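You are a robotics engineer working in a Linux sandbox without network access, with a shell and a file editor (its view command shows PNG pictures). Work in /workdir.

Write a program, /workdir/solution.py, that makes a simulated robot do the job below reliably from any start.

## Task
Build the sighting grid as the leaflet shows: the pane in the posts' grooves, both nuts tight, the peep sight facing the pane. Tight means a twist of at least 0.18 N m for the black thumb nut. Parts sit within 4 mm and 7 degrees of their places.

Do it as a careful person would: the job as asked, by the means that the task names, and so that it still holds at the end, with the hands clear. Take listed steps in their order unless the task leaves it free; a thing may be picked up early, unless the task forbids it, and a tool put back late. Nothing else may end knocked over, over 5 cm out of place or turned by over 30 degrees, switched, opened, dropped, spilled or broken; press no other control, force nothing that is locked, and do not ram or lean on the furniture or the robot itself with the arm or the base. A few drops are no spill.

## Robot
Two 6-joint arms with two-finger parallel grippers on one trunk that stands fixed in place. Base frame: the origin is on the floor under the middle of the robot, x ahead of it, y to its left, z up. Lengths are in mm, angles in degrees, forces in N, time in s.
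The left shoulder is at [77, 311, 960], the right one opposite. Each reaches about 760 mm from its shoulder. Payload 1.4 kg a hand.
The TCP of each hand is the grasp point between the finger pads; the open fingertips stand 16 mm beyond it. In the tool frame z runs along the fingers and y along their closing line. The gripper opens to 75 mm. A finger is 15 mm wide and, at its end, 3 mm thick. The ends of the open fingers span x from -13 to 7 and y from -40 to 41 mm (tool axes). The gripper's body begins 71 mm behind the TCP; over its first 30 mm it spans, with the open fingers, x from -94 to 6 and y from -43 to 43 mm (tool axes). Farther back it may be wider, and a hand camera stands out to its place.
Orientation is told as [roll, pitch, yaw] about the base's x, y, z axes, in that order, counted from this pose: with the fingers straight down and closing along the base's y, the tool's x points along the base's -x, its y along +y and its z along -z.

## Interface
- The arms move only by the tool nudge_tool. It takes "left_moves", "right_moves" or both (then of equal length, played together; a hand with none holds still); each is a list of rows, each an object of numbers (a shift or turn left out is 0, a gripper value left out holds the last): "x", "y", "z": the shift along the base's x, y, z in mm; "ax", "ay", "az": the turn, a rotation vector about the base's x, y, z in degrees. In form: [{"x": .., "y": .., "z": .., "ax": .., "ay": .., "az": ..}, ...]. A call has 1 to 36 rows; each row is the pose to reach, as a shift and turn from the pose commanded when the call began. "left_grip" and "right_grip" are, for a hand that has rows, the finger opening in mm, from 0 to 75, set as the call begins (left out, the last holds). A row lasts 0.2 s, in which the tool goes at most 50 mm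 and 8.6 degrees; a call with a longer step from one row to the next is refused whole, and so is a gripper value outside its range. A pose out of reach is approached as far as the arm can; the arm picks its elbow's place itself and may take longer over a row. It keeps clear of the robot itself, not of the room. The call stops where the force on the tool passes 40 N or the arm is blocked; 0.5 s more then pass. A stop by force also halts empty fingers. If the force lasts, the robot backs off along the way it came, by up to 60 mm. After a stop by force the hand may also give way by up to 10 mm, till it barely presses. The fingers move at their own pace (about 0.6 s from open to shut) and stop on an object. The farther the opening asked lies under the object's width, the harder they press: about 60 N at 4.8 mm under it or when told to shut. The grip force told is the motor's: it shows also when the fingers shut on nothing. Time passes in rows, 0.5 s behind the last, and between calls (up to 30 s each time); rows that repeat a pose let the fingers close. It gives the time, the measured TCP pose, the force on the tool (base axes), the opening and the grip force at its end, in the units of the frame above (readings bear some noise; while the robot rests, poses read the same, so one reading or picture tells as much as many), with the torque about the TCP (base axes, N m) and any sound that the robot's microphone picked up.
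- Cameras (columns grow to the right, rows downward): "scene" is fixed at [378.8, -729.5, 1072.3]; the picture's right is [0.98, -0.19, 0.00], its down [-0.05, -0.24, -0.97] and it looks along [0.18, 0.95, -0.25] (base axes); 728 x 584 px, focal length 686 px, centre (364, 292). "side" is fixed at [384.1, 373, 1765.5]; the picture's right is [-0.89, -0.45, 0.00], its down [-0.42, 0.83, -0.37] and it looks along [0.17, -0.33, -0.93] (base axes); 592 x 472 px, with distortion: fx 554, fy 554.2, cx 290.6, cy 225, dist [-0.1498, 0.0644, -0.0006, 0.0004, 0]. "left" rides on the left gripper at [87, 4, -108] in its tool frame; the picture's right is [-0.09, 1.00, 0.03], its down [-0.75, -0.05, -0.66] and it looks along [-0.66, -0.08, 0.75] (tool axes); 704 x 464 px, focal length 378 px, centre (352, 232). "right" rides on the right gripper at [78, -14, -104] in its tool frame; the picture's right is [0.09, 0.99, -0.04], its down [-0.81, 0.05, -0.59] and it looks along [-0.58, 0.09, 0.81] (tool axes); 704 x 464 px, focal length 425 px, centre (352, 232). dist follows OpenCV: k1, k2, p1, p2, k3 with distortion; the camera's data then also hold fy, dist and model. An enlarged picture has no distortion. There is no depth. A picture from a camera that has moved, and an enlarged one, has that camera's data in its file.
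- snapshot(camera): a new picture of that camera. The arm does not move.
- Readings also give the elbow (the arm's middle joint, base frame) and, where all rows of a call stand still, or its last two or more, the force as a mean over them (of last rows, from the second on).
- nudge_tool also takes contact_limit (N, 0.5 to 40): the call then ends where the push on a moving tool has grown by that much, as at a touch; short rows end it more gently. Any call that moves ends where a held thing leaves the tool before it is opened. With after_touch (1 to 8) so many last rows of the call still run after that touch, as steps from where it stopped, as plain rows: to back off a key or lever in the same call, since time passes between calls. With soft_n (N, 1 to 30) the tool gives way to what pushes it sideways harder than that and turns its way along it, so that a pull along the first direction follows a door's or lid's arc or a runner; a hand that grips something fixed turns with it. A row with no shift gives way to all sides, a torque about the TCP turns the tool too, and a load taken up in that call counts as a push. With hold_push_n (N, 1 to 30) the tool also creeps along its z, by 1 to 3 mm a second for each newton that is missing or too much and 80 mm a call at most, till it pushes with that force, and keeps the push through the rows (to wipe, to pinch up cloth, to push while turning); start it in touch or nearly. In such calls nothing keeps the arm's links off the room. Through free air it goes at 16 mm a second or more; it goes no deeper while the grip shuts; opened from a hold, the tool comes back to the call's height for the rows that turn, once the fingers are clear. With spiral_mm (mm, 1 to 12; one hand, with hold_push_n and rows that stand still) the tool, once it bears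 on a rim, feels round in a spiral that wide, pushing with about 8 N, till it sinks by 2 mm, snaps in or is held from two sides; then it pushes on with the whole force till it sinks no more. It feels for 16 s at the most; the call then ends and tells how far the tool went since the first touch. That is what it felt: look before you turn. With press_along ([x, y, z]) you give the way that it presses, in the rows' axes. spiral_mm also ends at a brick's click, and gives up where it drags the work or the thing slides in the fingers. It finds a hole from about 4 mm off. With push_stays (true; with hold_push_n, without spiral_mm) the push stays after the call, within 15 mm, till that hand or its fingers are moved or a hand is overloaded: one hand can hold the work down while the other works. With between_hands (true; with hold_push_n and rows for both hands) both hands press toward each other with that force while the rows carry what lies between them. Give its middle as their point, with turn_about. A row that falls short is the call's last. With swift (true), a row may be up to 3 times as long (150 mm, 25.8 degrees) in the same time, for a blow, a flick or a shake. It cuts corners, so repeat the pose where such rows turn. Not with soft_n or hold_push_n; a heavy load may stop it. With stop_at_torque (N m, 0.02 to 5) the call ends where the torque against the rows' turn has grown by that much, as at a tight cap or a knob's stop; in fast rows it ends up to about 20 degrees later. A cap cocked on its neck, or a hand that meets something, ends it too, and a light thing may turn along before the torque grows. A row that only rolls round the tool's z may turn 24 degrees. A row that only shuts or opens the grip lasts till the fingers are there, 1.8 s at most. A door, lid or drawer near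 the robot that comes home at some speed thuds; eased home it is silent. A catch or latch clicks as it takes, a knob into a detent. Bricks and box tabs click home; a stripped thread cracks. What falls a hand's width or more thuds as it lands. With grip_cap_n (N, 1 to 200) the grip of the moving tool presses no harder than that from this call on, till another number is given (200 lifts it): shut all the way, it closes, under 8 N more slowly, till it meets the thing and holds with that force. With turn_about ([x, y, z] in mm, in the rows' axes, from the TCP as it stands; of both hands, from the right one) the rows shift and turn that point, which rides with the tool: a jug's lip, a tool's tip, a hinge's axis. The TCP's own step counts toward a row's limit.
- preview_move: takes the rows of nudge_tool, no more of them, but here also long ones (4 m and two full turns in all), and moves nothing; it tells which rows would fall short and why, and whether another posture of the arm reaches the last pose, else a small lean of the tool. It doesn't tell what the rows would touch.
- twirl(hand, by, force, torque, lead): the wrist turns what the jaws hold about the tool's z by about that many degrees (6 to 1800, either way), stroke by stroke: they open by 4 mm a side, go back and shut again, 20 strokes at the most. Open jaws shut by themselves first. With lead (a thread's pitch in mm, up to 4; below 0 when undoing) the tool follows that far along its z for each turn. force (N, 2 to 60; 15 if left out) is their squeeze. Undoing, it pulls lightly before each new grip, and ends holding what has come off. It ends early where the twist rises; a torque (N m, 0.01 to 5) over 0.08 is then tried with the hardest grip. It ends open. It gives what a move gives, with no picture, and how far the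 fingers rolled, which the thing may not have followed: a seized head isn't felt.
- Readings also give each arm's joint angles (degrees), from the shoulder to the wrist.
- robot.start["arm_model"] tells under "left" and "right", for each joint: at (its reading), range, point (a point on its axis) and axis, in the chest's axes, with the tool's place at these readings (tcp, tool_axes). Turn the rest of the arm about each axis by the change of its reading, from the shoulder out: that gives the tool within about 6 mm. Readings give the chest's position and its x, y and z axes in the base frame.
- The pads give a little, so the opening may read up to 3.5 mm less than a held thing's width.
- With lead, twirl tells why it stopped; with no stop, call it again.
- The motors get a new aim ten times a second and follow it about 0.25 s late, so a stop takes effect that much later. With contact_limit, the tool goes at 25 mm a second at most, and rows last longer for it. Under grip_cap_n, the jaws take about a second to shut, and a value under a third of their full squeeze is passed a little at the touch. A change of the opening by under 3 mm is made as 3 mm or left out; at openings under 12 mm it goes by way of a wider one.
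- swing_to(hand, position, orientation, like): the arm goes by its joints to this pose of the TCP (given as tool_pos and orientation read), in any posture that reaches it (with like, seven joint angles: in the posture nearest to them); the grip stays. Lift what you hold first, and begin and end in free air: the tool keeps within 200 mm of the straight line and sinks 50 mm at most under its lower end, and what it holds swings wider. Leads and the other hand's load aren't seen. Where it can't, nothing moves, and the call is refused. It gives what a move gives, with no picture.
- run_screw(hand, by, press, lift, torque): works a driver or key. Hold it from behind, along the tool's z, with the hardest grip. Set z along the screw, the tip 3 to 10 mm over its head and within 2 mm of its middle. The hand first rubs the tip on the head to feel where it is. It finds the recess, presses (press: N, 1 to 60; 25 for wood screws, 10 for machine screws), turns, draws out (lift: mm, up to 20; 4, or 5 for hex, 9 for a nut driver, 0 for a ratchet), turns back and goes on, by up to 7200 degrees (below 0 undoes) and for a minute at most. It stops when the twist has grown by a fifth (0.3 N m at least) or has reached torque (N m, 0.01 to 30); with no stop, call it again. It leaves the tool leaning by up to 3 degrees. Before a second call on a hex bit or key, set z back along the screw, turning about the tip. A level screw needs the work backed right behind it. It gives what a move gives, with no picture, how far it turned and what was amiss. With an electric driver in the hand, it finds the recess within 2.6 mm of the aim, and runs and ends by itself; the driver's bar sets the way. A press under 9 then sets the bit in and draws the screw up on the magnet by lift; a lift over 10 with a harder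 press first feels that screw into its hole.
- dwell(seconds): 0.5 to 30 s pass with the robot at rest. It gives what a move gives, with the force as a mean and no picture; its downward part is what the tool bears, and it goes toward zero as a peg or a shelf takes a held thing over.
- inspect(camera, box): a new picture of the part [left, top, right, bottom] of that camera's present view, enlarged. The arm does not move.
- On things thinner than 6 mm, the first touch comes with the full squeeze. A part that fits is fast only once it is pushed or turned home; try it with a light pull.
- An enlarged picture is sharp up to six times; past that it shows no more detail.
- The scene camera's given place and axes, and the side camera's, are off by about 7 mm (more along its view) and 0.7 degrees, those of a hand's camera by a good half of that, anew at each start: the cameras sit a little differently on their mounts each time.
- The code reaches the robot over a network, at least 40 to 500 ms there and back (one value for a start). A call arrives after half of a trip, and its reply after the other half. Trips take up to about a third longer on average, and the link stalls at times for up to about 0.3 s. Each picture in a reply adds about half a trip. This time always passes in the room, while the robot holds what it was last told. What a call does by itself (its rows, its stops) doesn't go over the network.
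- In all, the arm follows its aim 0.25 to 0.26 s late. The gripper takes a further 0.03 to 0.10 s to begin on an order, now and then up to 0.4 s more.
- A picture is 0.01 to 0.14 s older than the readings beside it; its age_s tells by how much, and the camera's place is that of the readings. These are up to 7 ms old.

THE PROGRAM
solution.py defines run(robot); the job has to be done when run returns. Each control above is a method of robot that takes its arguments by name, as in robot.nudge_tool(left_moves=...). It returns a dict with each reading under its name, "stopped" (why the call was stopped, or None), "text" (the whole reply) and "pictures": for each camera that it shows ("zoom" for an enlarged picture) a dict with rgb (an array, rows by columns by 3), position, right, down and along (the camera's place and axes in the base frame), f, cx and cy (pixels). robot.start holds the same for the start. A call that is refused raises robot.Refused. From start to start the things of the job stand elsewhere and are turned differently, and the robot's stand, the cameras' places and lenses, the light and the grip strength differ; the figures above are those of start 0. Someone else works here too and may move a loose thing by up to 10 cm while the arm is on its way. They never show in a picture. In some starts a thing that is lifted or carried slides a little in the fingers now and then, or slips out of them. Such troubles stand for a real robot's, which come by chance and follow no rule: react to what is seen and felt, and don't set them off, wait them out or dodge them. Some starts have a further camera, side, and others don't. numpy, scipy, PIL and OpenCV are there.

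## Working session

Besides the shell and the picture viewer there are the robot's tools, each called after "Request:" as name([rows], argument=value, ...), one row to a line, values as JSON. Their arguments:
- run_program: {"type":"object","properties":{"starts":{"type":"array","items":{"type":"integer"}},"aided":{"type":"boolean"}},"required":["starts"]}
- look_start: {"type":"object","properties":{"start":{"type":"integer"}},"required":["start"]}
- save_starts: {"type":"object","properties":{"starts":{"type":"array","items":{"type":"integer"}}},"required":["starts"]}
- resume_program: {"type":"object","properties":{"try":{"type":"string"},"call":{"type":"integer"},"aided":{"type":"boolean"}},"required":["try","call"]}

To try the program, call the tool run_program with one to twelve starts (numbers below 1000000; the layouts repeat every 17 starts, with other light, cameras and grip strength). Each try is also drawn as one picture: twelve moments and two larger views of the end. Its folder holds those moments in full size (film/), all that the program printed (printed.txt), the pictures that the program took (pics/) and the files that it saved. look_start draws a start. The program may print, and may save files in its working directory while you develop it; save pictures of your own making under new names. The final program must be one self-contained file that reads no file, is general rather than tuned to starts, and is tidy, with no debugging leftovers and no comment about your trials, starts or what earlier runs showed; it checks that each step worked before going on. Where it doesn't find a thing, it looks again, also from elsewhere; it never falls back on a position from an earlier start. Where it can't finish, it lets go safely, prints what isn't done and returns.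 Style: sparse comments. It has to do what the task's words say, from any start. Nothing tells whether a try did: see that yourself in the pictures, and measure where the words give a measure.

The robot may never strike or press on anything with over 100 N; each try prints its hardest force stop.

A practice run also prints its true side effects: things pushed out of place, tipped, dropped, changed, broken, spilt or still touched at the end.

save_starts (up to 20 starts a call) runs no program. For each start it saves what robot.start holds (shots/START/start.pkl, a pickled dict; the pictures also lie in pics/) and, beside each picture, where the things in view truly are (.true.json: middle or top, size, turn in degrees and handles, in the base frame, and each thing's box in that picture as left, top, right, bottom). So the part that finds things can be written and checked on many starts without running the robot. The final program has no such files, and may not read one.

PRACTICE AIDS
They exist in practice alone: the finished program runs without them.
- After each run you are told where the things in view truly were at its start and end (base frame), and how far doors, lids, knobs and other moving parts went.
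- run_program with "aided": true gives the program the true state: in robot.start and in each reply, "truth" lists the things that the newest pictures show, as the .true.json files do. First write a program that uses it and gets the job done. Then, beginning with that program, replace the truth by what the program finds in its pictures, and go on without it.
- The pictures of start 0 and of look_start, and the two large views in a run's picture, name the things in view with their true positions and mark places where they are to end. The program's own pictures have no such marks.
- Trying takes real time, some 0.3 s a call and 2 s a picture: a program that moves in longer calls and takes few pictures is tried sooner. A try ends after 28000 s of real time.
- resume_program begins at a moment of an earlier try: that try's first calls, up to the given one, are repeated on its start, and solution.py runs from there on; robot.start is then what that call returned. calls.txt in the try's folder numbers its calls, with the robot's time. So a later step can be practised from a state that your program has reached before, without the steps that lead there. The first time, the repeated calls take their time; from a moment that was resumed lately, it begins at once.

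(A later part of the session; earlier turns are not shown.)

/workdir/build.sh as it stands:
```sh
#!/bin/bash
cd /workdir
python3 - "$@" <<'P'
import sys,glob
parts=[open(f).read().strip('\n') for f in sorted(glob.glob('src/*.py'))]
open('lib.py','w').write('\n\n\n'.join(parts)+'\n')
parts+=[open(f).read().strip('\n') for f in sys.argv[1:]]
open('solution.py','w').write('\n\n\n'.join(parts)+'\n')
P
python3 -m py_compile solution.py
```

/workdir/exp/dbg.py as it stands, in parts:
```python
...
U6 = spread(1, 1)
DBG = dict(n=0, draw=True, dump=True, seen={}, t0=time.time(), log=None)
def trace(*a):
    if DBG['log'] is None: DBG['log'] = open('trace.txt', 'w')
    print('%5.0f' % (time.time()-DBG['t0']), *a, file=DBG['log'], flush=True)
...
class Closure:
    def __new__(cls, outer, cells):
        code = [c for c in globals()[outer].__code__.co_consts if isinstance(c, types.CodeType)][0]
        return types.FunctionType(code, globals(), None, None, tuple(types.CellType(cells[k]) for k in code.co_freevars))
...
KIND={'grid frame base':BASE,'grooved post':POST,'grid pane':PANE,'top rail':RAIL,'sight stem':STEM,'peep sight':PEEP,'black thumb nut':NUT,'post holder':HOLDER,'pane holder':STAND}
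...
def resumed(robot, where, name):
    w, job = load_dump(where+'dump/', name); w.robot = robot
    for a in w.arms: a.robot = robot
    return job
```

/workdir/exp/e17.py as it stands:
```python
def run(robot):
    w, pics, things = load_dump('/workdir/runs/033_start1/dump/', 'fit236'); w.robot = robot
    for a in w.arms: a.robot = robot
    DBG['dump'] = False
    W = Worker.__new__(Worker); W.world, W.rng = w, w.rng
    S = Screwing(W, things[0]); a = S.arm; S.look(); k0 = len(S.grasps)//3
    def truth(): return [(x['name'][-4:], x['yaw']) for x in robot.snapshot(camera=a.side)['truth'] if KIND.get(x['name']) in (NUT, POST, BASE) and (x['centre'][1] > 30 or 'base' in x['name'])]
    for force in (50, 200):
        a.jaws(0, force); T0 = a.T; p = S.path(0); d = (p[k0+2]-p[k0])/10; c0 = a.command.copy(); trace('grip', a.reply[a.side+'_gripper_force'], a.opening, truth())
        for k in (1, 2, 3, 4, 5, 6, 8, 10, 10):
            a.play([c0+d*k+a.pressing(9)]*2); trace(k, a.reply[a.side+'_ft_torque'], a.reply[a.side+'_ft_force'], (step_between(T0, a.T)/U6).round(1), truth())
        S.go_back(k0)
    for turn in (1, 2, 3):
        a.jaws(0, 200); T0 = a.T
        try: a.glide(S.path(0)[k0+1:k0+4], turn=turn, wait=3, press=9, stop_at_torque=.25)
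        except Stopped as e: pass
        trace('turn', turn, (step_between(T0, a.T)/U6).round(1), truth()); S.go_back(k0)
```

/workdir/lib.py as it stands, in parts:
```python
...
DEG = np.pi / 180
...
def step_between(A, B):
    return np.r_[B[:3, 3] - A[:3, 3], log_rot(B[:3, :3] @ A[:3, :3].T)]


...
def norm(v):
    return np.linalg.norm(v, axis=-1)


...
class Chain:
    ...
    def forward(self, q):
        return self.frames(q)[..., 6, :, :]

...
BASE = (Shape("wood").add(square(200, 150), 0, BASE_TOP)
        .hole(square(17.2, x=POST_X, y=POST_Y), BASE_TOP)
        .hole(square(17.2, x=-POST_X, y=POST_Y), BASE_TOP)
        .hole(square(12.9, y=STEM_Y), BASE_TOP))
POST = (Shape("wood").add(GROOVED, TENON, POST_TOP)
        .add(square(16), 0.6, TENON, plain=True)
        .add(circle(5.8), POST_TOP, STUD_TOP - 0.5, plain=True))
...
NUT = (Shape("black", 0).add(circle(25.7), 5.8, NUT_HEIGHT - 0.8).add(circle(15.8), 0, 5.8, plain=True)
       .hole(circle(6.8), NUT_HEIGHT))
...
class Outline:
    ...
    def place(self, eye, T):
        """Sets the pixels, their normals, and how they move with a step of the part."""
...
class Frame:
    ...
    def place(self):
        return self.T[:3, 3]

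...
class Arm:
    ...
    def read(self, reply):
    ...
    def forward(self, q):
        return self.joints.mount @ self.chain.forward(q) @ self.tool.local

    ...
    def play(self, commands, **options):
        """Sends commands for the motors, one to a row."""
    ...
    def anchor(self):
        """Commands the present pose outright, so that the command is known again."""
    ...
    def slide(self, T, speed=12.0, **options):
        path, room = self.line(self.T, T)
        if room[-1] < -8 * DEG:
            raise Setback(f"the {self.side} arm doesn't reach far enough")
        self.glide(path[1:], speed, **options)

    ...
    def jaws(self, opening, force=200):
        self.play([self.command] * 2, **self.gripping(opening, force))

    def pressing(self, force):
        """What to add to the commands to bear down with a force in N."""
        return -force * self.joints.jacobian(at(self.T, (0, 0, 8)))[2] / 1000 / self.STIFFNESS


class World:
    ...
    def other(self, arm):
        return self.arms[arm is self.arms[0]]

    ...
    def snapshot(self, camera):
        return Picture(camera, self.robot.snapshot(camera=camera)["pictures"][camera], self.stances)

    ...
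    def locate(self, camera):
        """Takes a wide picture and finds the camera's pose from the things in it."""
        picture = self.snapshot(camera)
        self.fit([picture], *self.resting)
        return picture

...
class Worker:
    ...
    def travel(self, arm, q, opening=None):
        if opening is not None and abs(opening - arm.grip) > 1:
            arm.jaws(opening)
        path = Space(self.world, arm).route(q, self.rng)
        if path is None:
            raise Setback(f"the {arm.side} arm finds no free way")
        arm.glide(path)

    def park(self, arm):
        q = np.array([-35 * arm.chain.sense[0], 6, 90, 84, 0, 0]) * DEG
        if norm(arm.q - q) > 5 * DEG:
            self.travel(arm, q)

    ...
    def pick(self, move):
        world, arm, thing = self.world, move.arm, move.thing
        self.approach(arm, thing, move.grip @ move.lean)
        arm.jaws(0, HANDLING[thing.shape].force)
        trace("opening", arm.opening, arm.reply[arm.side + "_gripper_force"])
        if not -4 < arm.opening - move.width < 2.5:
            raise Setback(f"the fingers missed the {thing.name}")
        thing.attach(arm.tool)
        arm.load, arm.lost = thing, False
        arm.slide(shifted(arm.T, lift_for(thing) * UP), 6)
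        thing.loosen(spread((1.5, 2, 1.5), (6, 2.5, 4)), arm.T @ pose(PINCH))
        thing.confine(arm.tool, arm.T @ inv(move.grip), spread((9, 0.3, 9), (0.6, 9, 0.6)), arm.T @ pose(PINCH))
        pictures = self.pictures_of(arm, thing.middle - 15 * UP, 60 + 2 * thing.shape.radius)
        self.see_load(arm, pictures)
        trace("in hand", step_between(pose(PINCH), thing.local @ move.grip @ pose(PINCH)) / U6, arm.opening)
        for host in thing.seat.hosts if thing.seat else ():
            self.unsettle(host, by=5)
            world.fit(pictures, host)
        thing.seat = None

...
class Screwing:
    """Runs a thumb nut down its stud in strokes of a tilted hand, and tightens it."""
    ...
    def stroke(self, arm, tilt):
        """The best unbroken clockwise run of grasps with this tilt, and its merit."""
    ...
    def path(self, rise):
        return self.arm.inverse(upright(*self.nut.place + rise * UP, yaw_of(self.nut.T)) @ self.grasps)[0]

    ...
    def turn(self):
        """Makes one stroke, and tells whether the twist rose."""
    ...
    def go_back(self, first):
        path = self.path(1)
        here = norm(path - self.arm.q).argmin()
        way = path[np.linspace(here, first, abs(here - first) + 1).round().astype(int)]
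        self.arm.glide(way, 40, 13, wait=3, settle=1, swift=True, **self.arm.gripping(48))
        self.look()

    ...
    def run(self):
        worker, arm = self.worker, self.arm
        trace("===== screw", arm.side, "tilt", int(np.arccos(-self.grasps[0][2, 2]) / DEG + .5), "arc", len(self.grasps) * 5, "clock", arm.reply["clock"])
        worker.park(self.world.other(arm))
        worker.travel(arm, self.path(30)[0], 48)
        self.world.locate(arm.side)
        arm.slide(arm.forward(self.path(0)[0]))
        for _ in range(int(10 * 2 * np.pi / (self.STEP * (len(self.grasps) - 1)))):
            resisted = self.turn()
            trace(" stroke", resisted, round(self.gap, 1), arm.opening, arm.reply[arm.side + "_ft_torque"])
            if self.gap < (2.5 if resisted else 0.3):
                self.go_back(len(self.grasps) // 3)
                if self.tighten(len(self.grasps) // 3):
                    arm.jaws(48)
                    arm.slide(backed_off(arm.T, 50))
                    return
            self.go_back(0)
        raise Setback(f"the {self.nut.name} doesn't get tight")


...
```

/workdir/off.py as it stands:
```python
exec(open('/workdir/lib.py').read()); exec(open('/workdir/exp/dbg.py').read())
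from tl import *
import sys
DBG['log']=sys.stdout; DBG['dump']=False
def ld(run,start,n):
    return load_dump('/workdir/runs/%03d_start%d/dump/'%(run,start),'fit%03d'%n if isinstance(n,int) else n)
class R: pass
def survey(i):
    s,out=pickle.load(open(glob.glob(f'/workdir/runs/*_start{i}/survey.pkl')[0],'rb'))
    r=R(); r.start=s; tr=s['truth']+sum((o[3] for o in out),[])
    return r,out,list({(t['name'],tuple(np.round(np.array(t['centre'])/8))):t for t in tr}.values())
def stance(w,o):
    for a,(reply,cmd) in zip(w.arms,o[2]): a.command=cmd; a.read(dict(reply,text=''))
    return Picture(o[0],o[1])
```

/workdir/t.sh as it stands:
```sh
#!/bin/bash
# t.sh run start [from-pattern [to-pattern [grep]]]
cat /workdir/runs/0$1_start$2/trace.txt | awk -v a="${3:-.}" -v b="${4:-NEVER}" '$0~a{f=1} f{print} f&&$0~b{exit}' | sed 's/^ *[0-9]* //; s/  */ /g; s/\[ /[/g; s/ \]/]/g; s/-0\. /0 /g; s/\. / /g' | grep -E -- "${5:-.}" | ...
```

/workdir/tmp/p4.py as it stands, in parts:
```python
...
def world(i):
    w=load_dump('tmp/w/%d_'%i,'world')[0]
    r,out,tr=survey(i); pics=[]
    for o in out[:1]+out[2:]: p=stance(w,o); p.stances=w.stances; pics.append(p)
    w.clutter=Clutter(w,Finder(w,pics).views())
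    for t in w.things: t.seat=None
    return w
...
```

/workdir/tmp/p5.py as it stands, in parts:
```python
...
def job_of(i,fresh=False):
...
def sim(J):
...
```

```bash
cd /workdir && export OMP_NUM_THREADS=1 OPENBLAS_NUM_THREADS=1; (cat tmp/p5.py; cat <<'E'
for i in range(17):
    J=job_of(i); s=sim(J); print(i,s)
    for n in J.parts:
        if n.shape is NUT and n.seat:
            S=Screwing.__new__(Screwing); S.worker,S.world,S.nut,S.post=J,J.world,n,n.seat.hosts[0]
            print('    ',n.seat.name,n.place.round(),[(a.side[0],[len(S.stroke(a,t*DEG)[2])*5 for t in (0,10,20,30,40,50,60)]) for a in J.world.arms])
E
) | python3 -
```

```text
0 post 2.8l82 ***the part that goes in socket 2 is not within reach
1 post 0.4l35 post 0.5l45 pane 0.5r40 rail 0.7r40 nut 0.6l50 Sl30/145 nut 0.5r35 Sr10/205 stem 0.4l30 peep 0.6r45
     on stud 1 [488.  71. 888.] [('l', [5, 0, 125, 145, 145, 145, 145]), ('r', [0, 0, 0, 60, 100, 75, 80])]
     on stud 2 [470. -76. 888.] [('l', [0, 0, 0, 55, 95, 90, 90]), ('r', [40, 205, 175, 165, 135, 130, 125])]
2 post 0.3l50 post 0.5r30 pane 0.4l40 rail 0.8r45 nut 0.5l45 Sl10/220 nut 0.5r40 Sr20/150 stem 0.4l30 peep 0.6r45
     on stud 2 [457. -40. 894.] [('l', [0, 0, 80, 120, 135, 100, 100]), ('r', [20, 175, 150, 150, 150, 150, 150])]
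     on stud 1 [457. 108. 894.] [('l', [125, 220, 210, 165, 145, 150, 155]), ('r', [0, 0, 0, 40, 85, 80, 80])]
3 post 0.4l35 post 0.2l45 pane 0.3l30 rail 2.7l10L nut 0.5l45 Sl0/235 ***the part that goes on stud 2 is not within reach
     on stud 1 [417. 218. 898.] [('l', [235, 225, 215, 195, 185, 165, 155]), ('r', [0, 0, 0, 0, 0, 50, 60])]
4 post 2.0r75 post 0.5r55 pane 2.4r65 rail 3.4r50 nut 0.8r50 Sr50/75 nut 0.6r50 Sr45/130 stem 0.5r40 peep 0.6r30
     on stud 2 [ 571. -173.  890.] [('l', [0, 0, 0, 0, 0, 0, 35]), ('r', [0, 0, 40, 100, 120, 130, 130])]
     on stud 1 [607. -30. 890.] [('l', [0, 0, 0, 0, 0, 60, 85]), ('r', [0, 0, 0, 0, 45, 65, 80])]
5 post 0.6l45 post 0.3l40 pane 0.5r40 rail 0.7r40 nut 0.5r40 Sr5/225 nut 0.6r45 Sl10/170 stem 1.0r45 peep 4.8l30
     on stud 2 [448.  59. 896.] [('l', [40, 170, 165, 165, 155, 155, 145]), ('r', [0, 0, 50, 100, 120, 90, 90])]
     on stud 1 [432. -88. 896.] [('l', [0, 0, 0, 75, 105, 95, 95]), ('r', [230, 220, 205, 185, 175, 165, 155])]
6 post 0.8l75 post 0.4r50 pane 2.6r75 rail 4.0r45L nut 0.9l50 Sl50/65 nut 0.7r45 Sr50/115 stem 0.5r50 peep 1.3l50
     on stud 1 [619.  61. 896.] [('l', [0, 0, 0, 0, 20, 65, 90]), ('r', [0, 0, 0, 0, 0, 25, 50])]
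     on stud 2 [577. -81. 896.] [('l', [0, 0, 0, 0, 0, 30, 65]), ('r', [0, 0, 0, 65, 95, 115, 125])]
7 post 0.8l-19 post 0.4r55 pane 0.6r45 rail 0.7l30 nut 0.5l45 Sl5/225 nut 0.5r50 Sr10/200 stem 2.2r-9 peep 0.5l30
     on stud 1 [444. 115. 892.] [('l', [230, 220, 200, 180, 170, 160, 150]), ('r', [0, 0, 0, 55, 95, 80, 85])]
     on stud 2 [449. -33. 892.] [('l', [0, 0, 70, 115, 130, 95, 100]), ('r', [40, 200, 165, 160, 160, 150, 150])]
8 peep> 1.0l40 post 0.3l25 post 0.4l40 pane 1.0l50 rail 0.7l35 nut 0.5l45 Sl0/230 nut 0.5l50 Sl40/145 stem 0.6l25 peep 0.4l30
     on stud 1 [460. 238. 894.] [('l', [230, 225, 210, 195, 175, 165, 155]), ('r', [0, 0, 0, 0, 0, 0, 50])]
     on stud 2 [512.  99. 894.] [('l', [0, 0, 110, 135, 145, 100, 100]), ('r', [0, 0, 0, 0, 40, 80, 100])]
9 post 0.3l60 post 0.4r45 pane 0.5r40 rail 0.7r45 nut 0.6r45 Sr40/110 nut 0.5r40 Sr5/225 stem 0.8r45 peep 1.1l50
     on stud 1 [537. -27. 901.] [('l', [0, 0, 0, 0, 70, 100, 110]), ('r', [0, 0, 0, 80, 110, 80, 90])]
     on stud 2 [ 495. -169.  901.] [('l', [0, 0, 0, 0, 0, 45, 75]), ('r', [60, 220, 185, 170, 165, 160, 150])]
10 peep> 1.2r40 post 0.6r55 post 0.6r35 pane 1.9l60 rail 0.9r45 nut 0.5l45 Sl35/130 nut 0.5r40 Sr35/145 stem 0.4l40 peep 0.5r35
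     on stud 2 [497. -81. 895.] [('l', [0, 0, 0, 0, 65, 80, 85]), ('r', [0, 0, 120, 140, 145, 145, 140])]
     on stud 1 [509.  66. 895.] [('l', [0, 0, 90, 120, 130, 135, 135]), ('r', [0, 0, 0, 0, 70, 70, 80])]
11 nut> 2.3l45 post 0.3l45 post 0.4r70 pane 2.5l75 rail 1.2l50 nut 0.5l50 Sl45/130 nut 0.6r50 Sr50/120 stem 0.5l45 peep 0.7l50
     on stud 1 [528.  64. 895.] [('l', [0, 0, 50, 105, 125, 130, 135]), ('r', [0, 0, 0, 0, 60, 90, 95])]
     on stud 2 [560. -80. 895.] [('l', [0, 0, 0, 0, 0, 50, 60]), ('r', [0, 0, 0, 80, 110, 120, 125])]
12 rail 3.5r20L post 0.3r45 post 0.3r30 pane 0.7l45 rail 0.8r35 nut 0.5l45 Sl20/145 nut 0.8r45 Sr5/225 stem 0.4r35 peep 0.6l15
     on stud 1 [448.  19. 902.] [('l', [15, 140, 145, 150, 150, 150, 145]), ('r', [0, 0, 65, 115, 135, 100, 100])]
     on stud 2 [ 447. -129.  902.] [('l', [0, 0, 0, 20, 80, 70, 75]), ('r', [230, 220, 195, 175, 165, 160, 155])]
13 nut> 1.1l40 post 0.4l40 post 0.8r70 pane 1.5r60 rail 1.4r50 nut 0.6l45 Sl50/135 nut 0.6r50 Sr50/135 stem 0.5l45 peep 0.6l30
     on stud 1 [528.  99. 898.] [('l', [0, 0, 60, 105, 125, 135, 135]), ('r', [0, 0, 0, 0, 40, 65, 80])]
     on stud 2 [523. -49. 898.] [('l', [0, 0, 0, 0, 65, 80, 85]), ('r', [0, 0, 65, 110, 125, 135, 135])]
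14 post> 3.2l40 post 0.5l45 post 0.4r45 pane 3.7r45 rail 1.0l50 nut 0.5l50 Sl35/130 nut 0.5r50 Sr50/110 stem 0.5l40 peep 1.3l35
     on stud 2 [ 509. -112.  898.] [('l', [0, 0, 0, 0, 30, 55, 65]), ('r', [0, 0, 0, 35, 80, 110, 115])]
     on stud 1 [495.  35. 898.] [('l', [0, 0, 70, 120, 130, 135, 135]), ('r', [0, 0, 0, 80, 110, 100, 105])]
15 post 0.4l35 post 0.9l40 pane 1.9l60 rail 0.8l40 nut 0.5l50 Sl10/200 nut 0.6l50 Sl40/100 stem> 6.5l30 stem 1.3l55 peep 0.9l0
     on stud 2 [558.  61. 889.] [('l', [0, 0, 0, 55, 100, 85, 90]), ('r', [0, 0, 0, 0, 40, 80, 100])]
     on stud 1 [515. 203. 889.] [('l', [40, 200, 165, 165, 155, 155, 145]), ('r', [0, 0, 0, 0, 0, 0, 55])]
16 post 0.2r30 post 0.3r35 pane 0.3r40 rail 0.5r35 nut 0.5r30 Sr0/235 nut 0.6r30 Sr5/225 stem 0.6r40 peep 1.6r5
     on stud 1 [ 356. -159.  891.] [('l', [0, 0, 0, 85, 110, 90, 95]), ('r', [235, 225, 210, 195, 185, 165, 145])]
     on stud 2 [403. -18. 891.] [('l', [40, 195, 170, 165, 160, 155, 150]), ('r', [230, 220, 190, 175, 170, 90, 85])]
```

```bash
cd /workdir && for s in 5 7; do echo == $s; ./t.sh 33 $s '===== screw' NEVER 'stroke|twist|screw|SETBACK' | head -32; done; head -3 runs/033_start5/calls.txt; grep -n nut runs/033_start5/truth.txt | head -20
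```

```text
== 5
===== screw right tilt 0 arc 230 clock 325.7
 stroke False 6.1 24.7 [-0.08, 0.05, 0.02]
 stroke False 5.3 25.1 [-0.06, 0.01, 0.06]
 stroke False 4.7 24.7 [-0.05, 0.05, 0.06]
 stroke False 4.1 25.1 [-0.06, 0.02, 0.05]
 stroke False 3.6 24.7 [-0.03, 0.04, 0.07]
 stroke False 3.0 25.1 [-0.05, 0.03, 0.06]
 stroke False 2.6 24.7 [-0.02, 0.09, 0.01]
 stroke False 1.9 25.1 [-0.02, 0.05, 0.06]
 stroke False 1.6 24.8 [-0.05, -0.02, 0.0]
 stroke True 0.9 24.6 [-0.01, 0.03, 0.02]
 no twist [-0.58 -0.75 -0.5 -0.5 0.27 -12.43]
 stroke True 0.0 24.6 [-0.01, 0.03, 0.05]
 no twist [1.03 -1.46 -0.36 -0.6 -0.16 -11.71]
 stroke True -0.4 25.1 [0.08, 0.02, 0.01]
 no twist [1.58 0.44 -0.35 -0.19 -0.39 -11.89]
 stroke True -0.3 25.0 [0.05, 0.01, 0.01]
 no twist [1.99 -0.16 -0.97 -0.46 -0.37 -12.11]
 stroke True -0.1 24.9 [0.02, 0.07, 0.03]
 no twist [1.58 0.62 -0.81 -0.22 -0.51 -12.47]
 stroke True -0.2 24.7 [0.06, 0.02, 0.06]
 no twist [1.02 0.13 -0.96 -0.2 -0.38 -12.76]
 stroke True -0.0 24.7 [0.05, 0.05, 0.02]
 no twist [0.9 0.21 -1.19 -0.45 -0.42 -13.33]
SETBACK the nut doesn't get tight
===== screw right tilt 0 arc 95 clock 721.9
 stroke True 0.0 24.6 [0.02, -0.02, 0.04]
 no twist [-0.23 -0.35 -0.89 -0.69 0.07 -11.66]
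 stroke True -0.1 25.0 [0.08, 0.03, 0.01]
 no twist [0.72 -0.86 -0.46 -1.25 0.08 -10.4]
 stroke True -0.1 24.7 [-0.03, -0.02, -0.01]
 no twist [0.83 -1.15 -0.88 -0.84 -0.34 -10.88]
== 7
===== screw left tilt 5 arc 225 clock 334.6
 stroke False 6.6 24.6 [0.0, 0.06, 0.0]
 stroke False 5.9 25.0 [-0.05, 0.02, 0.0]
 stroke False 5.5 25.0 [0.01, 0.02, 0.04]
 stroke False 4.8 24.6 [0.06, 0.03, -0.02]
 stroke False 4.5 25.0 [-0.06, -0.03, 0.04]
 stroke False 4.0 24.8 [0.01, 0.0, 0.01]
 stroke False 3.6 24.6 [-0.03, -0.07, 0.0]
 stroke False 2.9 25.2 [-0.05, -0.02, 0.04]
 stroke False 2.4 25.0 [0.04, 0.02, 0.05]
 stroke True 1.8 24.6 [0.08, 0.0, 0.01]
 no twist [0.86 1.04 -0.14 -0.34 -0.05 -10.63]
 stroke True 0.6 24.4 [0.03, 0.01, 0.01]
 no twist [1.14 -0.91 -0.31 -0.21 0.46 -11.77]
 stroke True -0.3 25.0 [0.01, 0.02, 0.05]
 no twist [0.78 0.1 -0.53 -0.41 0.41 -11.5]
 stroke True 0.2 24.8 [-0.01, -0.02, 0.01]
 no twist [1.11 -0.16 -0.47 -0.61 0.37 -11.79]
 stroke True -0.5 24.8 [0.0, -0.05, 0.01]
 no twist [1.74 -1.94 -0.83 -0.54 0.56 -11.94]
 stroke True -0.6 24.8 [0.0, -0.02, 0.06]
 no twist [1.62 -0.17 -0.25 -0.31 0.5 -11.93]
 stroke True -0.9 24.8 [0.04, -0.04, 0.05]
 no twist [0.22 0.45 -0.48 -0.16 0.64 -12.19]
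SETBACK the nut doesn't get tight
===== screw left tilt 5 arc 90 clock 684.0
 stroke True -0.9 25.2 [-0.04, -0.05, 0.08]
 no twist [0.04 -0.36 -0.25 -0.18 0.06 -10.76]
 stroke True -0.7 24.6 [0.03, 0.0, 0.03]
 no twist [0.1 -0.48 -0.87 -0.84 -0.35 -10.49]
 stroke True -1.0 24.8 [0.06, 0.03, 0.05]
 no twist [-1.43 -0.69 -0.65 -0.43 0.08 -11.23]
1 3.0 s nudge_tool
2 6.7 s nudge_tool
3 6.8 s snapshot
8:2  black thumb nut [353.0, -212.0, 753.0] 76.0 0
9:2  black thumb nut [390.0, -290.0, 753.0] -73.0 0
38:192  black thumb nut [389.0, -290.0, 780.0] -73.0 0
39:193  black thumb nut [427.0, -90.0, 929.0] -21.0 3
40:196  black thumb nut [427.0, -89.0, 917.0] -21.0 3
41:198  black thumb nut [429.0, -88.0, 916.0] -21.0 2
42:200  black thumb nut [428.0, -88.0, 906.0] -21.0 0
43:207  black thumb nut [428.0, -88.0, 904.0] 22.0 0
44:210  black thumb nut [428.0, -88.0, 902.0] 68.0 0
45:213  black thumb nut [428.0, -88.0, 900.0] 114.0 0
49:343  black thumb nut [427.0, -86.0, 900.0] -104.0 0
```

```bash
cd /workdir && ./t.sh 33 5 . NEVER 'STEP' | head -8; grep -n -E ' 32[4-6]\.[0-9] s' runs/033_start5/calls.txt
cat > exp/e18.py <<'E'
def run(robot):
    J = resumed(robot, '/workdir/runs/033_start5/', 'step6'); w = J.world; DBG['dump'] = False
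    nut = [p for p in J.parts if p.shape is NUT and p.seat][0]
    S = Screwing(J, nut); a = S.arm; k0 = len(S.grasps)//3
    def truth(): return [(x['name'][-4:], x['yaw']) for x in robot.snapshot(camera=a.side)['truth'] if KIND.get(x['name']) in (NUT, POST, BASE) and (norm(np.subtract(x['centre'], nut.place)[:2]) < 30 or 'base' in x['name'])]
    J.park(w.other(a)); J.travel(a, S.path(30)[0], 48); w.locate(a.side); a.slide(a.forward(S.path(0)[0]))
    def steps(force, ks):
        a.jaws(0, force); T0 = a.T; p = S.path(0); d = (p[k0+2]-p[k0])/10; c0 = a.command.copy(); trace('grip', a.reply[a.side+'_gripper_force'], a.opening, truth())
        for k in ks:
            a.play([c0+d*k+a.pressing(9)]*3); trace(k, a.reply[a.side+'_ft_torque'], a.reply[a.side+'_ft_force'], (step_between(T0, a.T)/U6)[5].round(1), 'lag', ((a.command-a.joints.read)/DEG)[5].round(2), truth())
        S.go_back(k0)
    for n in range(14):
        if n == 5: S.go_back(k0); steps(50, (2, 4, 6)); S.go_back(0)
        r = S.turn(); trace('stroke', r, truth() if r else '')
        if r: break
        S.go_back(0)
    S.go_back(k0)
    steps(50, (2, 4, 6, 8, 10, 12, 14))
    for tq in (0.12, 0.18):
        r = robot.twirl(hand=a.side, by=30, torque=tq, lead=1.0); a.read(r); trace('twirl', tq, truth()); a.anchor(); S.go_back(k0)
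    steps(50, (2, 4, 6, 8, 10, 12, 14, 16, 18, 20))
    steps(200, (2, 4, 6, 8, 10))
    for tq in (0.25, 0.35):
        r = robot.twirl(hand=a.side, by=30, torque=tq, lead=1.0); a.read(r); trace('twirl', tq, truth()); a.anchor(); S.go_back(k0)
E
./build.sh exp/dbg.py exp/e18.py; grep -l twirl exp/*.py; grep -h twirl exp/e1[0-6].py | head
```

```text
STEP 1 clock 51.4
STEP 2 clock 128.6
STEP 3 clock 172.7
STEP 4 clock 239.8
STEP 5 clock 283.2
STEP 6 clock 325.7
STEP 7 clock 721.9
STEP 8 clock 1618.5
277:277 325.7 s nudge_tool
278:278 325.8 s snapshot
279:279 325.9 s inspect
280:280 326.1 s inspect
281:281 326.3 s inspect
exp/e18.py
```

Request:
resume_program(try="033_start5", call=277, aided=true)

```text
start 5: the program ran to its end; ended at 709 s after 136 calls; force stops 0; side effects: none; picture: runs/035_start5/film.png
truly, at the start (base frame, mm): grid frame base middle [484.0, -19.0, 756.0], turned 84.0 degrees; grooved post middle [432.0, 143.0, 827.0], turned -167.0 degrees; grooved post middle [494.0, 144.0, 827.0], turned -167.0 degrees; grid pane middle [561.0, -221.0, 803.0], turned -34.0 degrees; top rail middle [362.0, -21.0, 752.0], turned -97.0 degrees; sight stem middle [289.0, 165.0, 771.0], turned 36.0 degrees; peep sight middle [503.0, 199.0, 767.0], turned 19.0 degrees; black thumb nut middle [353.0, -212.0, 753.0], turned 76.0 degrees; black thumb nut middle [390.0, -290.0, 753.0], turned -73.0 degrees; brass column middle [523.0, -349.0, 822.0], turned -137.0 degrees; pane holder middle [562.0, -220.0, 757.0], turned -124.0 degrees; column holder middle [523.0, -349.0, 759.0], turned -137.0 degrees; prism arm middle [317.0, -436.0, 759.0], turned -43.0 degrees; thick thumb middle [404.0, 292.0, 773.0], turned -134.0 degrees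; long finger joint middle [470.0, 676.0, 780.0], turned -110.0 degrees; wooden palm middle [524.0, 296.0, 792.0], turned -134.0 degrees
truly, at the end (base frame, mm): grid frame base middle [477.0, -15.0, 756.0], turned 78.0 degrees; grooved post middle [415.0, -77.0, 828.0], turned 76.0 degrees; grooved post middle [445.0, 68.0, 828.0], turned -101.0 degrees; grid pane middle [431.0, -4.0, 821.0], turned 78.0 degrees; top rail middle [429.0, -4.0, 884.0], turned -102.0 degrees; sight stem middle [289.0, 165.0, 771.0], turned 36.0 degrees; peep sight middle [503.0, 199.0, 767.0], turned 19.0 degrees; black thumb nut middle [353.0, -212.0, 753.0], turned 76.0 degrees; black thumb nut middle [415.0, -77.0, 900.0], turned -60.0 degrees; pane holder middle [562.0, -220.0, 757.0], turned -123.0 degrees; post holder middle [488.0, 147.0, 755.0], turned -88.0 degrees; brass column middle [523.0, -349.0, 822.0], turned -137.0 degrees; column holder middle [523.0, -349.0, 759.0], turned -137.0 degrees; thick thumb middle [404.0, 292.0, 773.0], turned -134.0 degrees; leaflet middle [780.0, -134.0, 878.0], turned -99.0 degrees; wooden palm middle [524.0, 296.0, 792.0], turned -134.0 degrees
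```

```bash
cd /workdir && grep -v ' fit ' runs/035*/trace.txt | cut -c7-330 | sed "s/('//g; s/', / /g; s/)//g"
```

```text
stroke False 
stroke False 
stroke False 
stroke False 
stroke False 
grip 45.5 24.5 [base 84.0, post 82.0,  nut -67.0]
2 [-0.04, 0.08, 0.1] [-2.7, -2.7, 4.6] -0.4 lag 1.17 [base 84.0, post 82.0,  nut -67.0]
4 [0.01, 0.11, 0.09] [-5.8, -4.3, 4.3] -2.1 lag 1.26 [base 84.0, post 82.0,  nut -69.0]
6 [0.02, -0.01, 0.12] [-8.1, -5.7, 2.8] -4.1 lag 1.2 [base 84.0, post 82.0,  nut -71.0]
stroke False 
stroke False 
stroke False 
stroke False 
TEXT ['stopped in row 28 (right hand: the torque grew by the amount asked; the commanded pose is now the measured one']
ANCHOR stopped in row 28 (right hand: the torque grew by the amount asked; the commanded pose is now the measured one []
the right arm was stopped in row 28 (right hand: the torque grew by the amount asked; the commanded pose is now the measured one
stroke True [base 84.0, post 81.0,  nut -28.0]
grip 46.1 24.8 [base 84.0, post 81.0,  nut -28.0]
2 [0.02, 0.04, 0.18] [-0.9, -2.9, 4.4] -0.2 lag 1.44 [base 84.0, post 81.0,  nut -28.0]
4 [0.17, -0.06, 0.26] [-1.6, -2.2, 4.2] -1.0 lag 2.55 [base 84.0, post 81.0,  nut -29.0]
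6 [0.12, 0.02, 0.33] [-5.7, -5.1, 4.3] -2.9 lag 2.48 [base 84.0, post 80.0,  nut -30.0]
8 [0.13, -0.05, 0.35] [-9.7, -7.9, 2.7] -4.8 lag 2.74 [base 84.0, post 80.0,  nut -32.0]
10 [0.09, 0.05, 0.36] [-4.1, -3.6, 5.5] -6.3 lag 3.05 [base 84.0, post 80.0,  nut -34.0]
12 [0.02, 0.06, 0.37] [-6.1, -4.5, 4.4] -8.2 lag 3.23 [base 84.0, post 80.0,  nut -35.0]
14 [0.1, 0.03, 0.42] [-4.0, -4.9, 5.0] -10.2 lag 3.11 [base 84.0, post 80.0,  nut -37.0]
TEXT ['fingers rolled: 2.0 'strokes: 2 'stopped: the twist at the wrist rose to the torque asked for']
twirl 0.12 [base 82.0, post 81.0,  nut -37.0]
TEXT ['fingers rolled: 5.0 'strokes: 2 'stopped: the twist at the wrist rose to the torque asked for']
twirl 0.18 [base 81.0, post 79.0,  nut -43.0]
grip 45.1 24.4 [base 81.0, post 80.0,  nut -42.0]
2 [0.0, 0.03, 0.06] [-1.2, -2.1, 5.7] -0.6 lag 1.15 [base 81.0, post 80.0,  nut -42.0]
4 [0.08, -0.05, 0.22] [-2.1, -2.4, 3.9] -1.8 lag 1.83 [base 81.0, post 79.0,  nut -43.0]
6 [0.13, -0.11, 0.24] [-5.1, -2.7, 5.0] -3.5 lag 1.98 [base 81.0, post 78.0,  nut -45.0]
8 [0.07, -0.06, 0.31] [-8.2, -6.6, 3.8] -5.0 lag 2.43 [base 81.0, post 77.0,  nut -46.0]
10 [0.05, -0.01, 0.4] [-9.3, -6.1, 4.6] -6.6 lag 2.66 [base 81.0, post 77.0,  nut -47.0]
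12 [0.1, -0.07, 0.38] [-8.2, -7.0, 3.6] -8.3 lag 2.91 [base 81.0, post 77.0,  nut -49.0]
14 [0.01, 0.03, 0.36] [-4.2, -3.8, 6.7] -10.3 lag 2.86 [base 81.0, post 77.0,  nut -50.0]
16 [0.04, 0.02, 0.38] [-9.2, -5.6, 3.8] -12.2 lag 2.91 [base 81.0, post 77.0,  nut -52.0]
18 [-0.04, 0.05, 0.45] [-7.8, -6.4, 4.3] -13.9 lag 3.16 [base 81.0, post 77.0,  nut -54.0]
20 [0.05, 0.07, 0.4] [-4.0, -2.4, 5.8] -15.9 lag 3.23 [base 81.0, post 77.0,  nut -55.0]
grip 57.9 24.7 [base 81.0, post 78.0,  nut -54.0]
2 [0.09, -0.03, 0.09] [-6.1, -5.7, 5.3] -0.1 lag 1.59 [base 81.0, post 78.0,  nut -54.0]
4 [0.12, -0.06, 0.24] [-7.6, -6.3, 4.5] -1.3 lag 2.38 [base 81.0, post 78.0,  nut -55.0]
6 [0.04, 0.01, 0.44] [-8.0, -6.0, 4.9] -2.2 lag 3.29 [base 81.0, post 77.0,  nut -56.0]
8 [0.05, 0.02, 0.44] [-7.8, -6.2, 4.0] -3.7 lag 3.62 [base 81.0, post 77.0,  nut -57.0]
10 [0.05, 0.05, 0.44] [-7.0, -5.8, 5.0] -5.7 lag 3.53 [base 81.0, post 77.0,  nut -58.0]
TEXT ['fingers rolled: 30.0 'strokes: 2']
twirl 0.25 [base 79.0, post 76.0,  nut -60.0]
TEXT ['fingers rolled: 30.0 'strokes: 1']
twirl 0.35 [base 78.0, post 76.0,  nut -60.0]
```

```bash
cd /workdir && for s in 1 2 6 12 14; do echo == $s; ./t.sh 33 $s '===== screw' NEVER '^ stroke|=== screw|SETBACK|^the .* arm was' | sed -E 's/^the .* arm was stopped in row ([0-9]+).*hand: (.{14}).*/r\1:\2/; s/^ stroke (.)[a-z]* ([-0-9.]*) .*/\1\2/; s/:the torque gre//' | head -60 | tr '\n' ' '; echo; done
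```

```text
== 1
===== screw left tilt 30 arc 145 clock 384.5 F6.9 F7.1 F6.6 F5.6 F5.2 F5.5 F5.3 F5.0 F4.6 F4.4 F4.1 F3.6 F3.4 F3.1 F2.7 the left arm was stopped in row 17 (left hand): the torque grew by the amount asked; the commanded pose is now the measured one T2.3 the left arm was stopped in row 8 (left hand): the torque grew by the amount asked; the commanded pose is now the measured one T1.6 the left arm was stopped in row 8 (left hand): the torque grew by the amount asked; the commanded pose is now the measured one T1.6 the left arm was stopped in row 8 (left hand): the torque grew by the amount asked; the commanded pose is now the measured one T1.5 the left arm was stopped in row 8 (left hand): the torque grew by the amount asked; the commanded pose is now the measured one T1.4 the left arm was stopped in row 9 (left hand): the torque grew by the amount asked; the commanded pose is now the measured one T1.4 the left arm was stopped in row 8 (left hand): the torque grew by the amount asked; the commanded pose is now the measured one T1.4 the left arm was stopped in row 8 (left hand): the torque grew by the amount asked; the commanded pose is now the measured one T1.3 the left arm was stopped in row 8 (left hand): the torque grew by the amount asked; the commanded pose is now the measured one T1.3 the left arm was stopped in row 8 (left hand): the torque grew by the amount asked; the commanded pose is now the measured one T1.2 SETBACK the nut doesn't get tight ===== screw right tilt 45 arc 60 clock 902.2 the right arm was stopped in row 8 (right hand): the torque grew by the amount asked; the commanded pose is now the measured one T0.9 the right arm was stopped in row 8 (right hand): the torque grew by the amount asked; the commanded pose is now the measured one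 T1.3 the right arm was stopped in row 8 (right hand): the torque grew by the amount asked; the commanded pose is now the measured one T1.6 the right arm was stopped in row 8 (right hand): the torque grew by the amount asked; the commanded pose is now the measured one T1.5 the right arm was stopped in row 8 (right hand): the torque grew by the amount asked; the commanded pose is now the measured one T1.5 the right arm was stopped in row 8 (right hand): the torque grew by the amount asked; the commanded pose is now the measured one T1.3 the right arm was stopped in row 8 (right hand): the torque grew by the amount asked; the commanded pose is now the measured one T1.2 the right arm was stopped in row 8 (right hand): the torque grew by the amount asked; the commanded pose is now the measured one T1.2 the right arm was stopped in row 8 (right hand): the torque grew by the amount asked; the commanded pose is now the measured one T1.3 the right arm was stopped in row 8 (right hand): the torque grew by the amount asked; the commanded pose is now the measured one T0.9 the right arm was stopped in row 8 (right hand): the torque grew by the amount asked; the commanded pose is now the measured one T1.0 
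== 2
===== screw left tilt 10 arc 220 clock 426.1 F6.8 F6.3 F5.5 F4.9 F4.5 F3.9 F3.4 F2.8 F2.4 F1.8 the left arm was stopped in row 14 (left hand): the torque grew by the amount asked; the commanded pose is now the measured one T1.0 the left arm was stopped in row 11 (left hand): the torque grew by the amount asked; the commanded pose is now the measured one T0.7 the left arm was stopped in row 12 (left hand): the torque grew by the amount asked; the commanded pose is now the measured one T0.6 the left arm was stopped in row 12 (left hand): the torque grew by the amount asked; the commanded pose is now the measured one T0.6 the left arm was stopped in row 8 (left hand): the torque grew by the amount asked; the commanded pose is now the measured one T0.3 the left arm was stopped in row 13 (left hand): the torque grew by the amount asked; the commanded pose is now the measured one T0.4 SETBACK the nut doesn't get tight ===== screw left tilt 0 arc 90 clock 843.9 F0.5 F0.8 the left arm was stopped in row 8 (left hand): the torque grew by the amount asked; the commanded pose is now the measured one T0.4 the left arm was stopped in row 8 (left hand): the torque grew by the amount asked; the commanded pose is now the measured one T0.5 the left arm was stopped in row 8 (left hand): the torque grew by the amount asked; the commanded pose is now the measured one T0.2 the left arm was stopped in row 8 (left hand): the torque grew by the amount asked; the commanded pose is now the measured one T0.4 the left arm was stopped in row 13 (left hand): the torque grew by the amount asked; the commanded pose is now the measured one T0.8 the left arm was stopped in row 8 (left hand): the torque grew by the amount asked; the commanded pose is now the measured one T0.7 the left arm was stopped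 in row 8 (left hand): the torque grew by the amount asked; the commanded pose is now the measured one T0.5 the left arm was stopped in row 8 (left hand): the torque grew by the amount asked; the commanded pose is now the measured one T1.1 the left arm was stopped in row 9 (left hand): the torque grew by the amount asked; the commanded pose is now the measured one T1.2 the left arm was stopped in row 9 (left hand): the torque grew by the amount asked; the commanded pose is now the measured one T1.2 the left arm was stopped in row 8 (left hand): the torque grew by the amount asked; the commanded pose is now the measured one T1.2 the left arm was stopped in row 9 (left hand): the torque grew by the amount asked; the commanded pose is now the measured one T1.3 the left arm was stopped in row 9 (left hand): the torque grew by the amount asked; the commanded pose is now the measured one T1.4 the left arm was stopped in row 9 (left hand): the torque grew by the amount asked; the commanded pose is now the measured one T1.4 the left arm was stopped in row 9 (left hand): the torque grew by the amount asked; the commanded pose is now the measured one T1.4 the left arm was stopped in row 9 (left hand): the torque grew by the amount asked; the commanded pose is now the measured one T1.7 the left arm was stopped in row 9 (left hand): the torque grew by the amount asked; the commanded pose is now the measured one 
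== 6
===== screw left tilt 50 arc 70 clock 530.3 F6.4 F6.4 F5.8 F5.7 F5.3 F5.3 F5.1 F5.4 F5.3 F5.3 F5.1 F4.9 F4.8 F4.6 F4.4 F4.2 F4.0 F3.8 F3.6 F3.5 F3.3 F3.1 F3.0 F2.8 F2.6 F2.4 F2.3 F2.2 F2.1 F1.9 F1.6 F1.5 F1.3 the left arm was stopped in row 15 (left hand): the torque grew by the amount asked; the commanded pose is now the measured one T1.3 the left arm was stopped in row 8 (left hand): the torque grew by the amount asked; the commanded pose is now the measured one T1.1 the left arm was stopped in row 8 (left hand): the torque grew by the amount asked; the commanded pose is now the measured one T1.0 the left arm was stopped in row 8 (left hand): the torque grew by the amount asked; the commanded pose is now the measured one T0.9 the left arm was stopped in row 8 (left hand): the torque grew by the amount asked; the commanded pose is now the measured one T0.9 the left arm was stopped in row 8 (left hand): the torque grew by the amount asked; the commanded pose is now the measured one T0.9 the left arm was stopped in row 8 (left hand): the torque grew by the amount asked; the commanded pose is now the measured one T1.0 the left arm was stopped in row 8 (left hand): the torque grew by the amount asked; the commanded pose is now the measured one T0.7 the left arm was stopped in row 8 (left hand): the torque grew by the amount asked; the commanded pose is now the measured one T0.8 the left arm was stopped in row 8 (left hand): the torque grew by the amount asked; the commanded pose is now the measured one T0.8 the left arm was stopped in row 8 (left hand): the torque grew by the amount asked; the commanded pose is now the measured one T1.0 the left arm was stopped in row 8 (left hand): the torque grew by the amount asked; the commanded pose is now the measured one T0.8 the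 left arm was stopped in row 8 (left hand): the torque grew by the amount asked; the commanded pose is now the measured one T0.9 
== 12
===== screw left tilt 25 arc 145 clock 355.9 F6.3 F6.6 F6.2 F5.8 F5.4 F5.1 F4.8 F4.3 F4.0 F3.7 F3.4 F2.9 F2.6 F2.3 F1.9 the left arm was stopped in row 17 (left hand): the torque grew by the amount asked; the commanded pose is now the measured one T1.6 the left arm was stopped in row 8 (left hand): the torque grew by the amount asked; the commanded pose is now the measured one T0.7 the left arm was stopped in row 8 (left hand): the torque grew by the amount asked; the commanded pose is now the measured one T0.8 the left arm was stopped in row 8 (left hand): the torque grew by the amount asked; the commanded pose is now the measured one T0.9 the left arm was stopped in row 8 (left hand): the torque grew by the amount asked; the commanded pose is now the measured one T0.4 the left arm was stopped in row 9 (left hand): the torque grew by the amount asked; the commanded pose is now the measured one T0.2 the left arm was stopped in row 9 (left hand): the torque grew by the amount asked; the commanded pose is now the measured one T0.3 the left arm was stopped in row 8 (left hand): the torque grew by the amount asked; the commanded pose is now the measured one T0.1 the left arm was stopped in row 8 (left hand): the torque grew by the amount asked; the commanded pose is now the measured one T0.4 the left arm was stopped in row 8 (left hand): the torque grew by the amount asked; the commanded pose is now the measured one T0.2 SETBACK the nut doesn't get tight ===== screw right tilt 40 arc 90 clock 911.1 the right arm was stopped in row 8 (right hand): the torque grew by the amount asked; the commanded pose is now the measured one T0.1 the right arm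 was stopped in row 8 (right hand): the torque grew by the amount asked; the commanded pose is now the measured one T0.9 the right arm was stopped in row 9 (right hand): the torque grew by the amount asked; the commanded pose is now the measured one T1.0 the right arm was stopped in row 8 (right hand): the torque grew by the amount asked; the commanded pose is now the measured one T1.0 the right arm was stopped in row 8 (right hand): the torque grew by the amount asked; the commanded pose is now the measured one T1.0 the right arm was stopped in row 8 (right hand): the torque grew by the amount asked; the commanded pose is now the measured one T0.9 the right arm was stopped in row 8 (right hand): the torque grew by the amount asked; the commanded pose is now the measured one T1.0 the right arm was stopped in row 8 (right hand): the torque grew by the amount asked; the commanded pose is now the measured one T1.1 the right arm was stopped in row 8 (right hand): the torque grew by the amount asked; the commanded pose is now the measured one T1.0 the right arm was stopped in row 8 (right hand): the torque grew by the amount asked; the commanded pose is now the measured one T1.1 the right arm was stopped in row 8 (right hand): the torque grew by the amount asked; the commanded pose is now the measured one T1.0 
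== 14
===== screw left tilt 35 arc 130 clock 417.9 F6.1 F6.3 F6.1 F5.7 F5.4 F5.0 F4.7 F3.6 F3.9 F3.6 F3.3 F3.1 F2.7 F2.4 F2.1 F1.8 F1.5 the left arm was stopped in row 13 (left hand): the torque grew by the amount asked; the commanded pose is now the measured one T1.1 the left arm was stopped in row 8 (left hand): the torque grew by the amount asked; the commanded pose is now the measured one T0.6 the left arm was stopped in row 8 (left hand): the torque grew by the amount asked; the commanded pose is now the measured one T0.6 the left arm was stopped in row 8 (left hand): the torque grew by the amount asked; the commanded pose is now the measured one T0.6 the left arm was stopped in row 8 (left hand): the torque grew by the amount asked; the commanded pose is now the measured one T0.6 the left arm was stopped in row 8 (left hand): the torque grew by the amount asked; the commanded pose is now the measured one T0.6 the left arm was stopped in row 8 (left hand): the torque grew by the amount asked; the commanded pose is now the measured one T0.5 the left arm was stopped in row 8 (left hand): the torque grew by the amount asked; the commanded pose is now the measured one T0.5 the left arm was stopped in row 8 (left hand): the torque grew by the amount asked; the commanded pose is now the measured one T0.5 the left arm was stopped in row 8 (left hand): the torque grew by the amount asked; the commanded pose is now the measured one T-0.3 the left arm was stopped in row 8 (left hand): the torque grew by the amount asked; the commanded pose is now the measured one T-0.4 SETBACK the nut doesn't get tight ===== screw left tilt 35 arc 65 clock 925.3 the left arm was stopped in row 8 (left hand): the torque grew by the amount asked; the commanded pose is now the measured one T-0.7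 the left arm was stopped in row 8 (left hand): the torque grew by the amount asked; the commanded pose is now the measured one T0.3 the left arm was stopped in row 8 (left hand): the torque grew by the amount asked; the commanded pose is now the measured one T0.3 the left arm was stopped in row 8 (left hand): the torque grew by the amount asked; the commanded pose is now the measured one T0.4 the left arm was stopped in row 8 (left hand): the torque grew by the amount asked; the commanded pose is now the measured one T0.4 the left arm was stopped in row 8 (left hand): the torque grew by the amount asked; the commanded pose is now the measured one T-0.2 the left arm was stopped in row 8 (left hand): the torque grew by the amount asked; the commanded pose is now the measured one T0.4 the left arm was stopped in row 9 (left hand): the torque grew by the amount asked; the commanded pose is now the measured one T0.5 the left arm was stopped in row 8 (left hand): the torque grew by the amount asked; the commanded pose is now the measured one T0.6 
```

```bash
cd /workdir && ./t.sh 33 6 '===== pane' 'SETBACK' | tail -12; echo; ./t.sh 33 6 '===== screw' 'SETBACK' | tail -8; echo; ./t.sh 33 14 'clock 925' 'SETBACK' | tail -5
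```

```text
 fit 120 all left base 0.72 lder 0.93 lder 0.71 post 0.55 post 0.64 pane 0.37 ight 0.59
 fit 121 all right post 0.53 post 0.81 pane 0.52
 fit 122 inger ri:92/0.43 ri:86/0.26 [-0.1 0 0 0 0 -0.]
 fit 123 pane ri:113/0.58 [0 0.1 0 0 0 0.]
 fit 124 pane ri:189/0.58 [0 0 0 0 0 0.]
at grasp [-0.51 -0.45 0.01 -0.14 0.1 -0.14]
opening 2.1 55.3
 fit 125 pane ri:156/0.59 sc:180/0.40 si:149/0.46 [0.5 0.6 0.1 -0.2 -0.2 0.3]
 load 0.5 0.52
in hand [-0.37 0.43 0.57 -0.12 -0.22 -0.15] 2.0
 fit 126 older sc:222/0.28 si:157/0.80 [0.4 -1.1 0 0 0 -0.]
SETBACK the right arm finds no free way

TEXT ['stopped in row 8 (left hand): the torque grew by the amount asked; the commanded pose is now the measured one']
ANCHOR stopped in row 8 (left hand): the torque grew by the amount asked; the commanded pose is now the measured one []
the left arm was stopped in row 8 (left hand): the torque grew by the amount asked; the commanded pose is now the measured one
 stroke True 0.9 24.8 [0.0, -0.03, 0.09]
 fit 258 all left nut 0.50 post 0.88 rail 0.83
TEXT ['stopped in row 2 (left hand): the held thing left the tool; the commanded pose is now the measured one']
ANCHOR stopped in row 2 (left hand): the held thing left the tool; the commanded pose is now the measured one []
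SETBACK the left arm was stopped in row 2 (left hand): the held thing left the tool; the commanded pose is now the measured one

 fit 348 all left nut 0.57 post 0.33 base 0.03 rail 0.07
TEXT ['stopped in row 13 (left hand): the torque grew by the amount asked; the commanded pose is now the measured one']
ANCHOR stopped in row 13 (left hand): the torque grew by the amount asked; the commanded pose is now the measured one []
 twist the left arm was stopped in row 13 (left hand): the torque grew by the amount asked; the commanded pose is now the measured one [2.96 -2.07 -1.
SETBACK the left arm doesn't reach far enough
```

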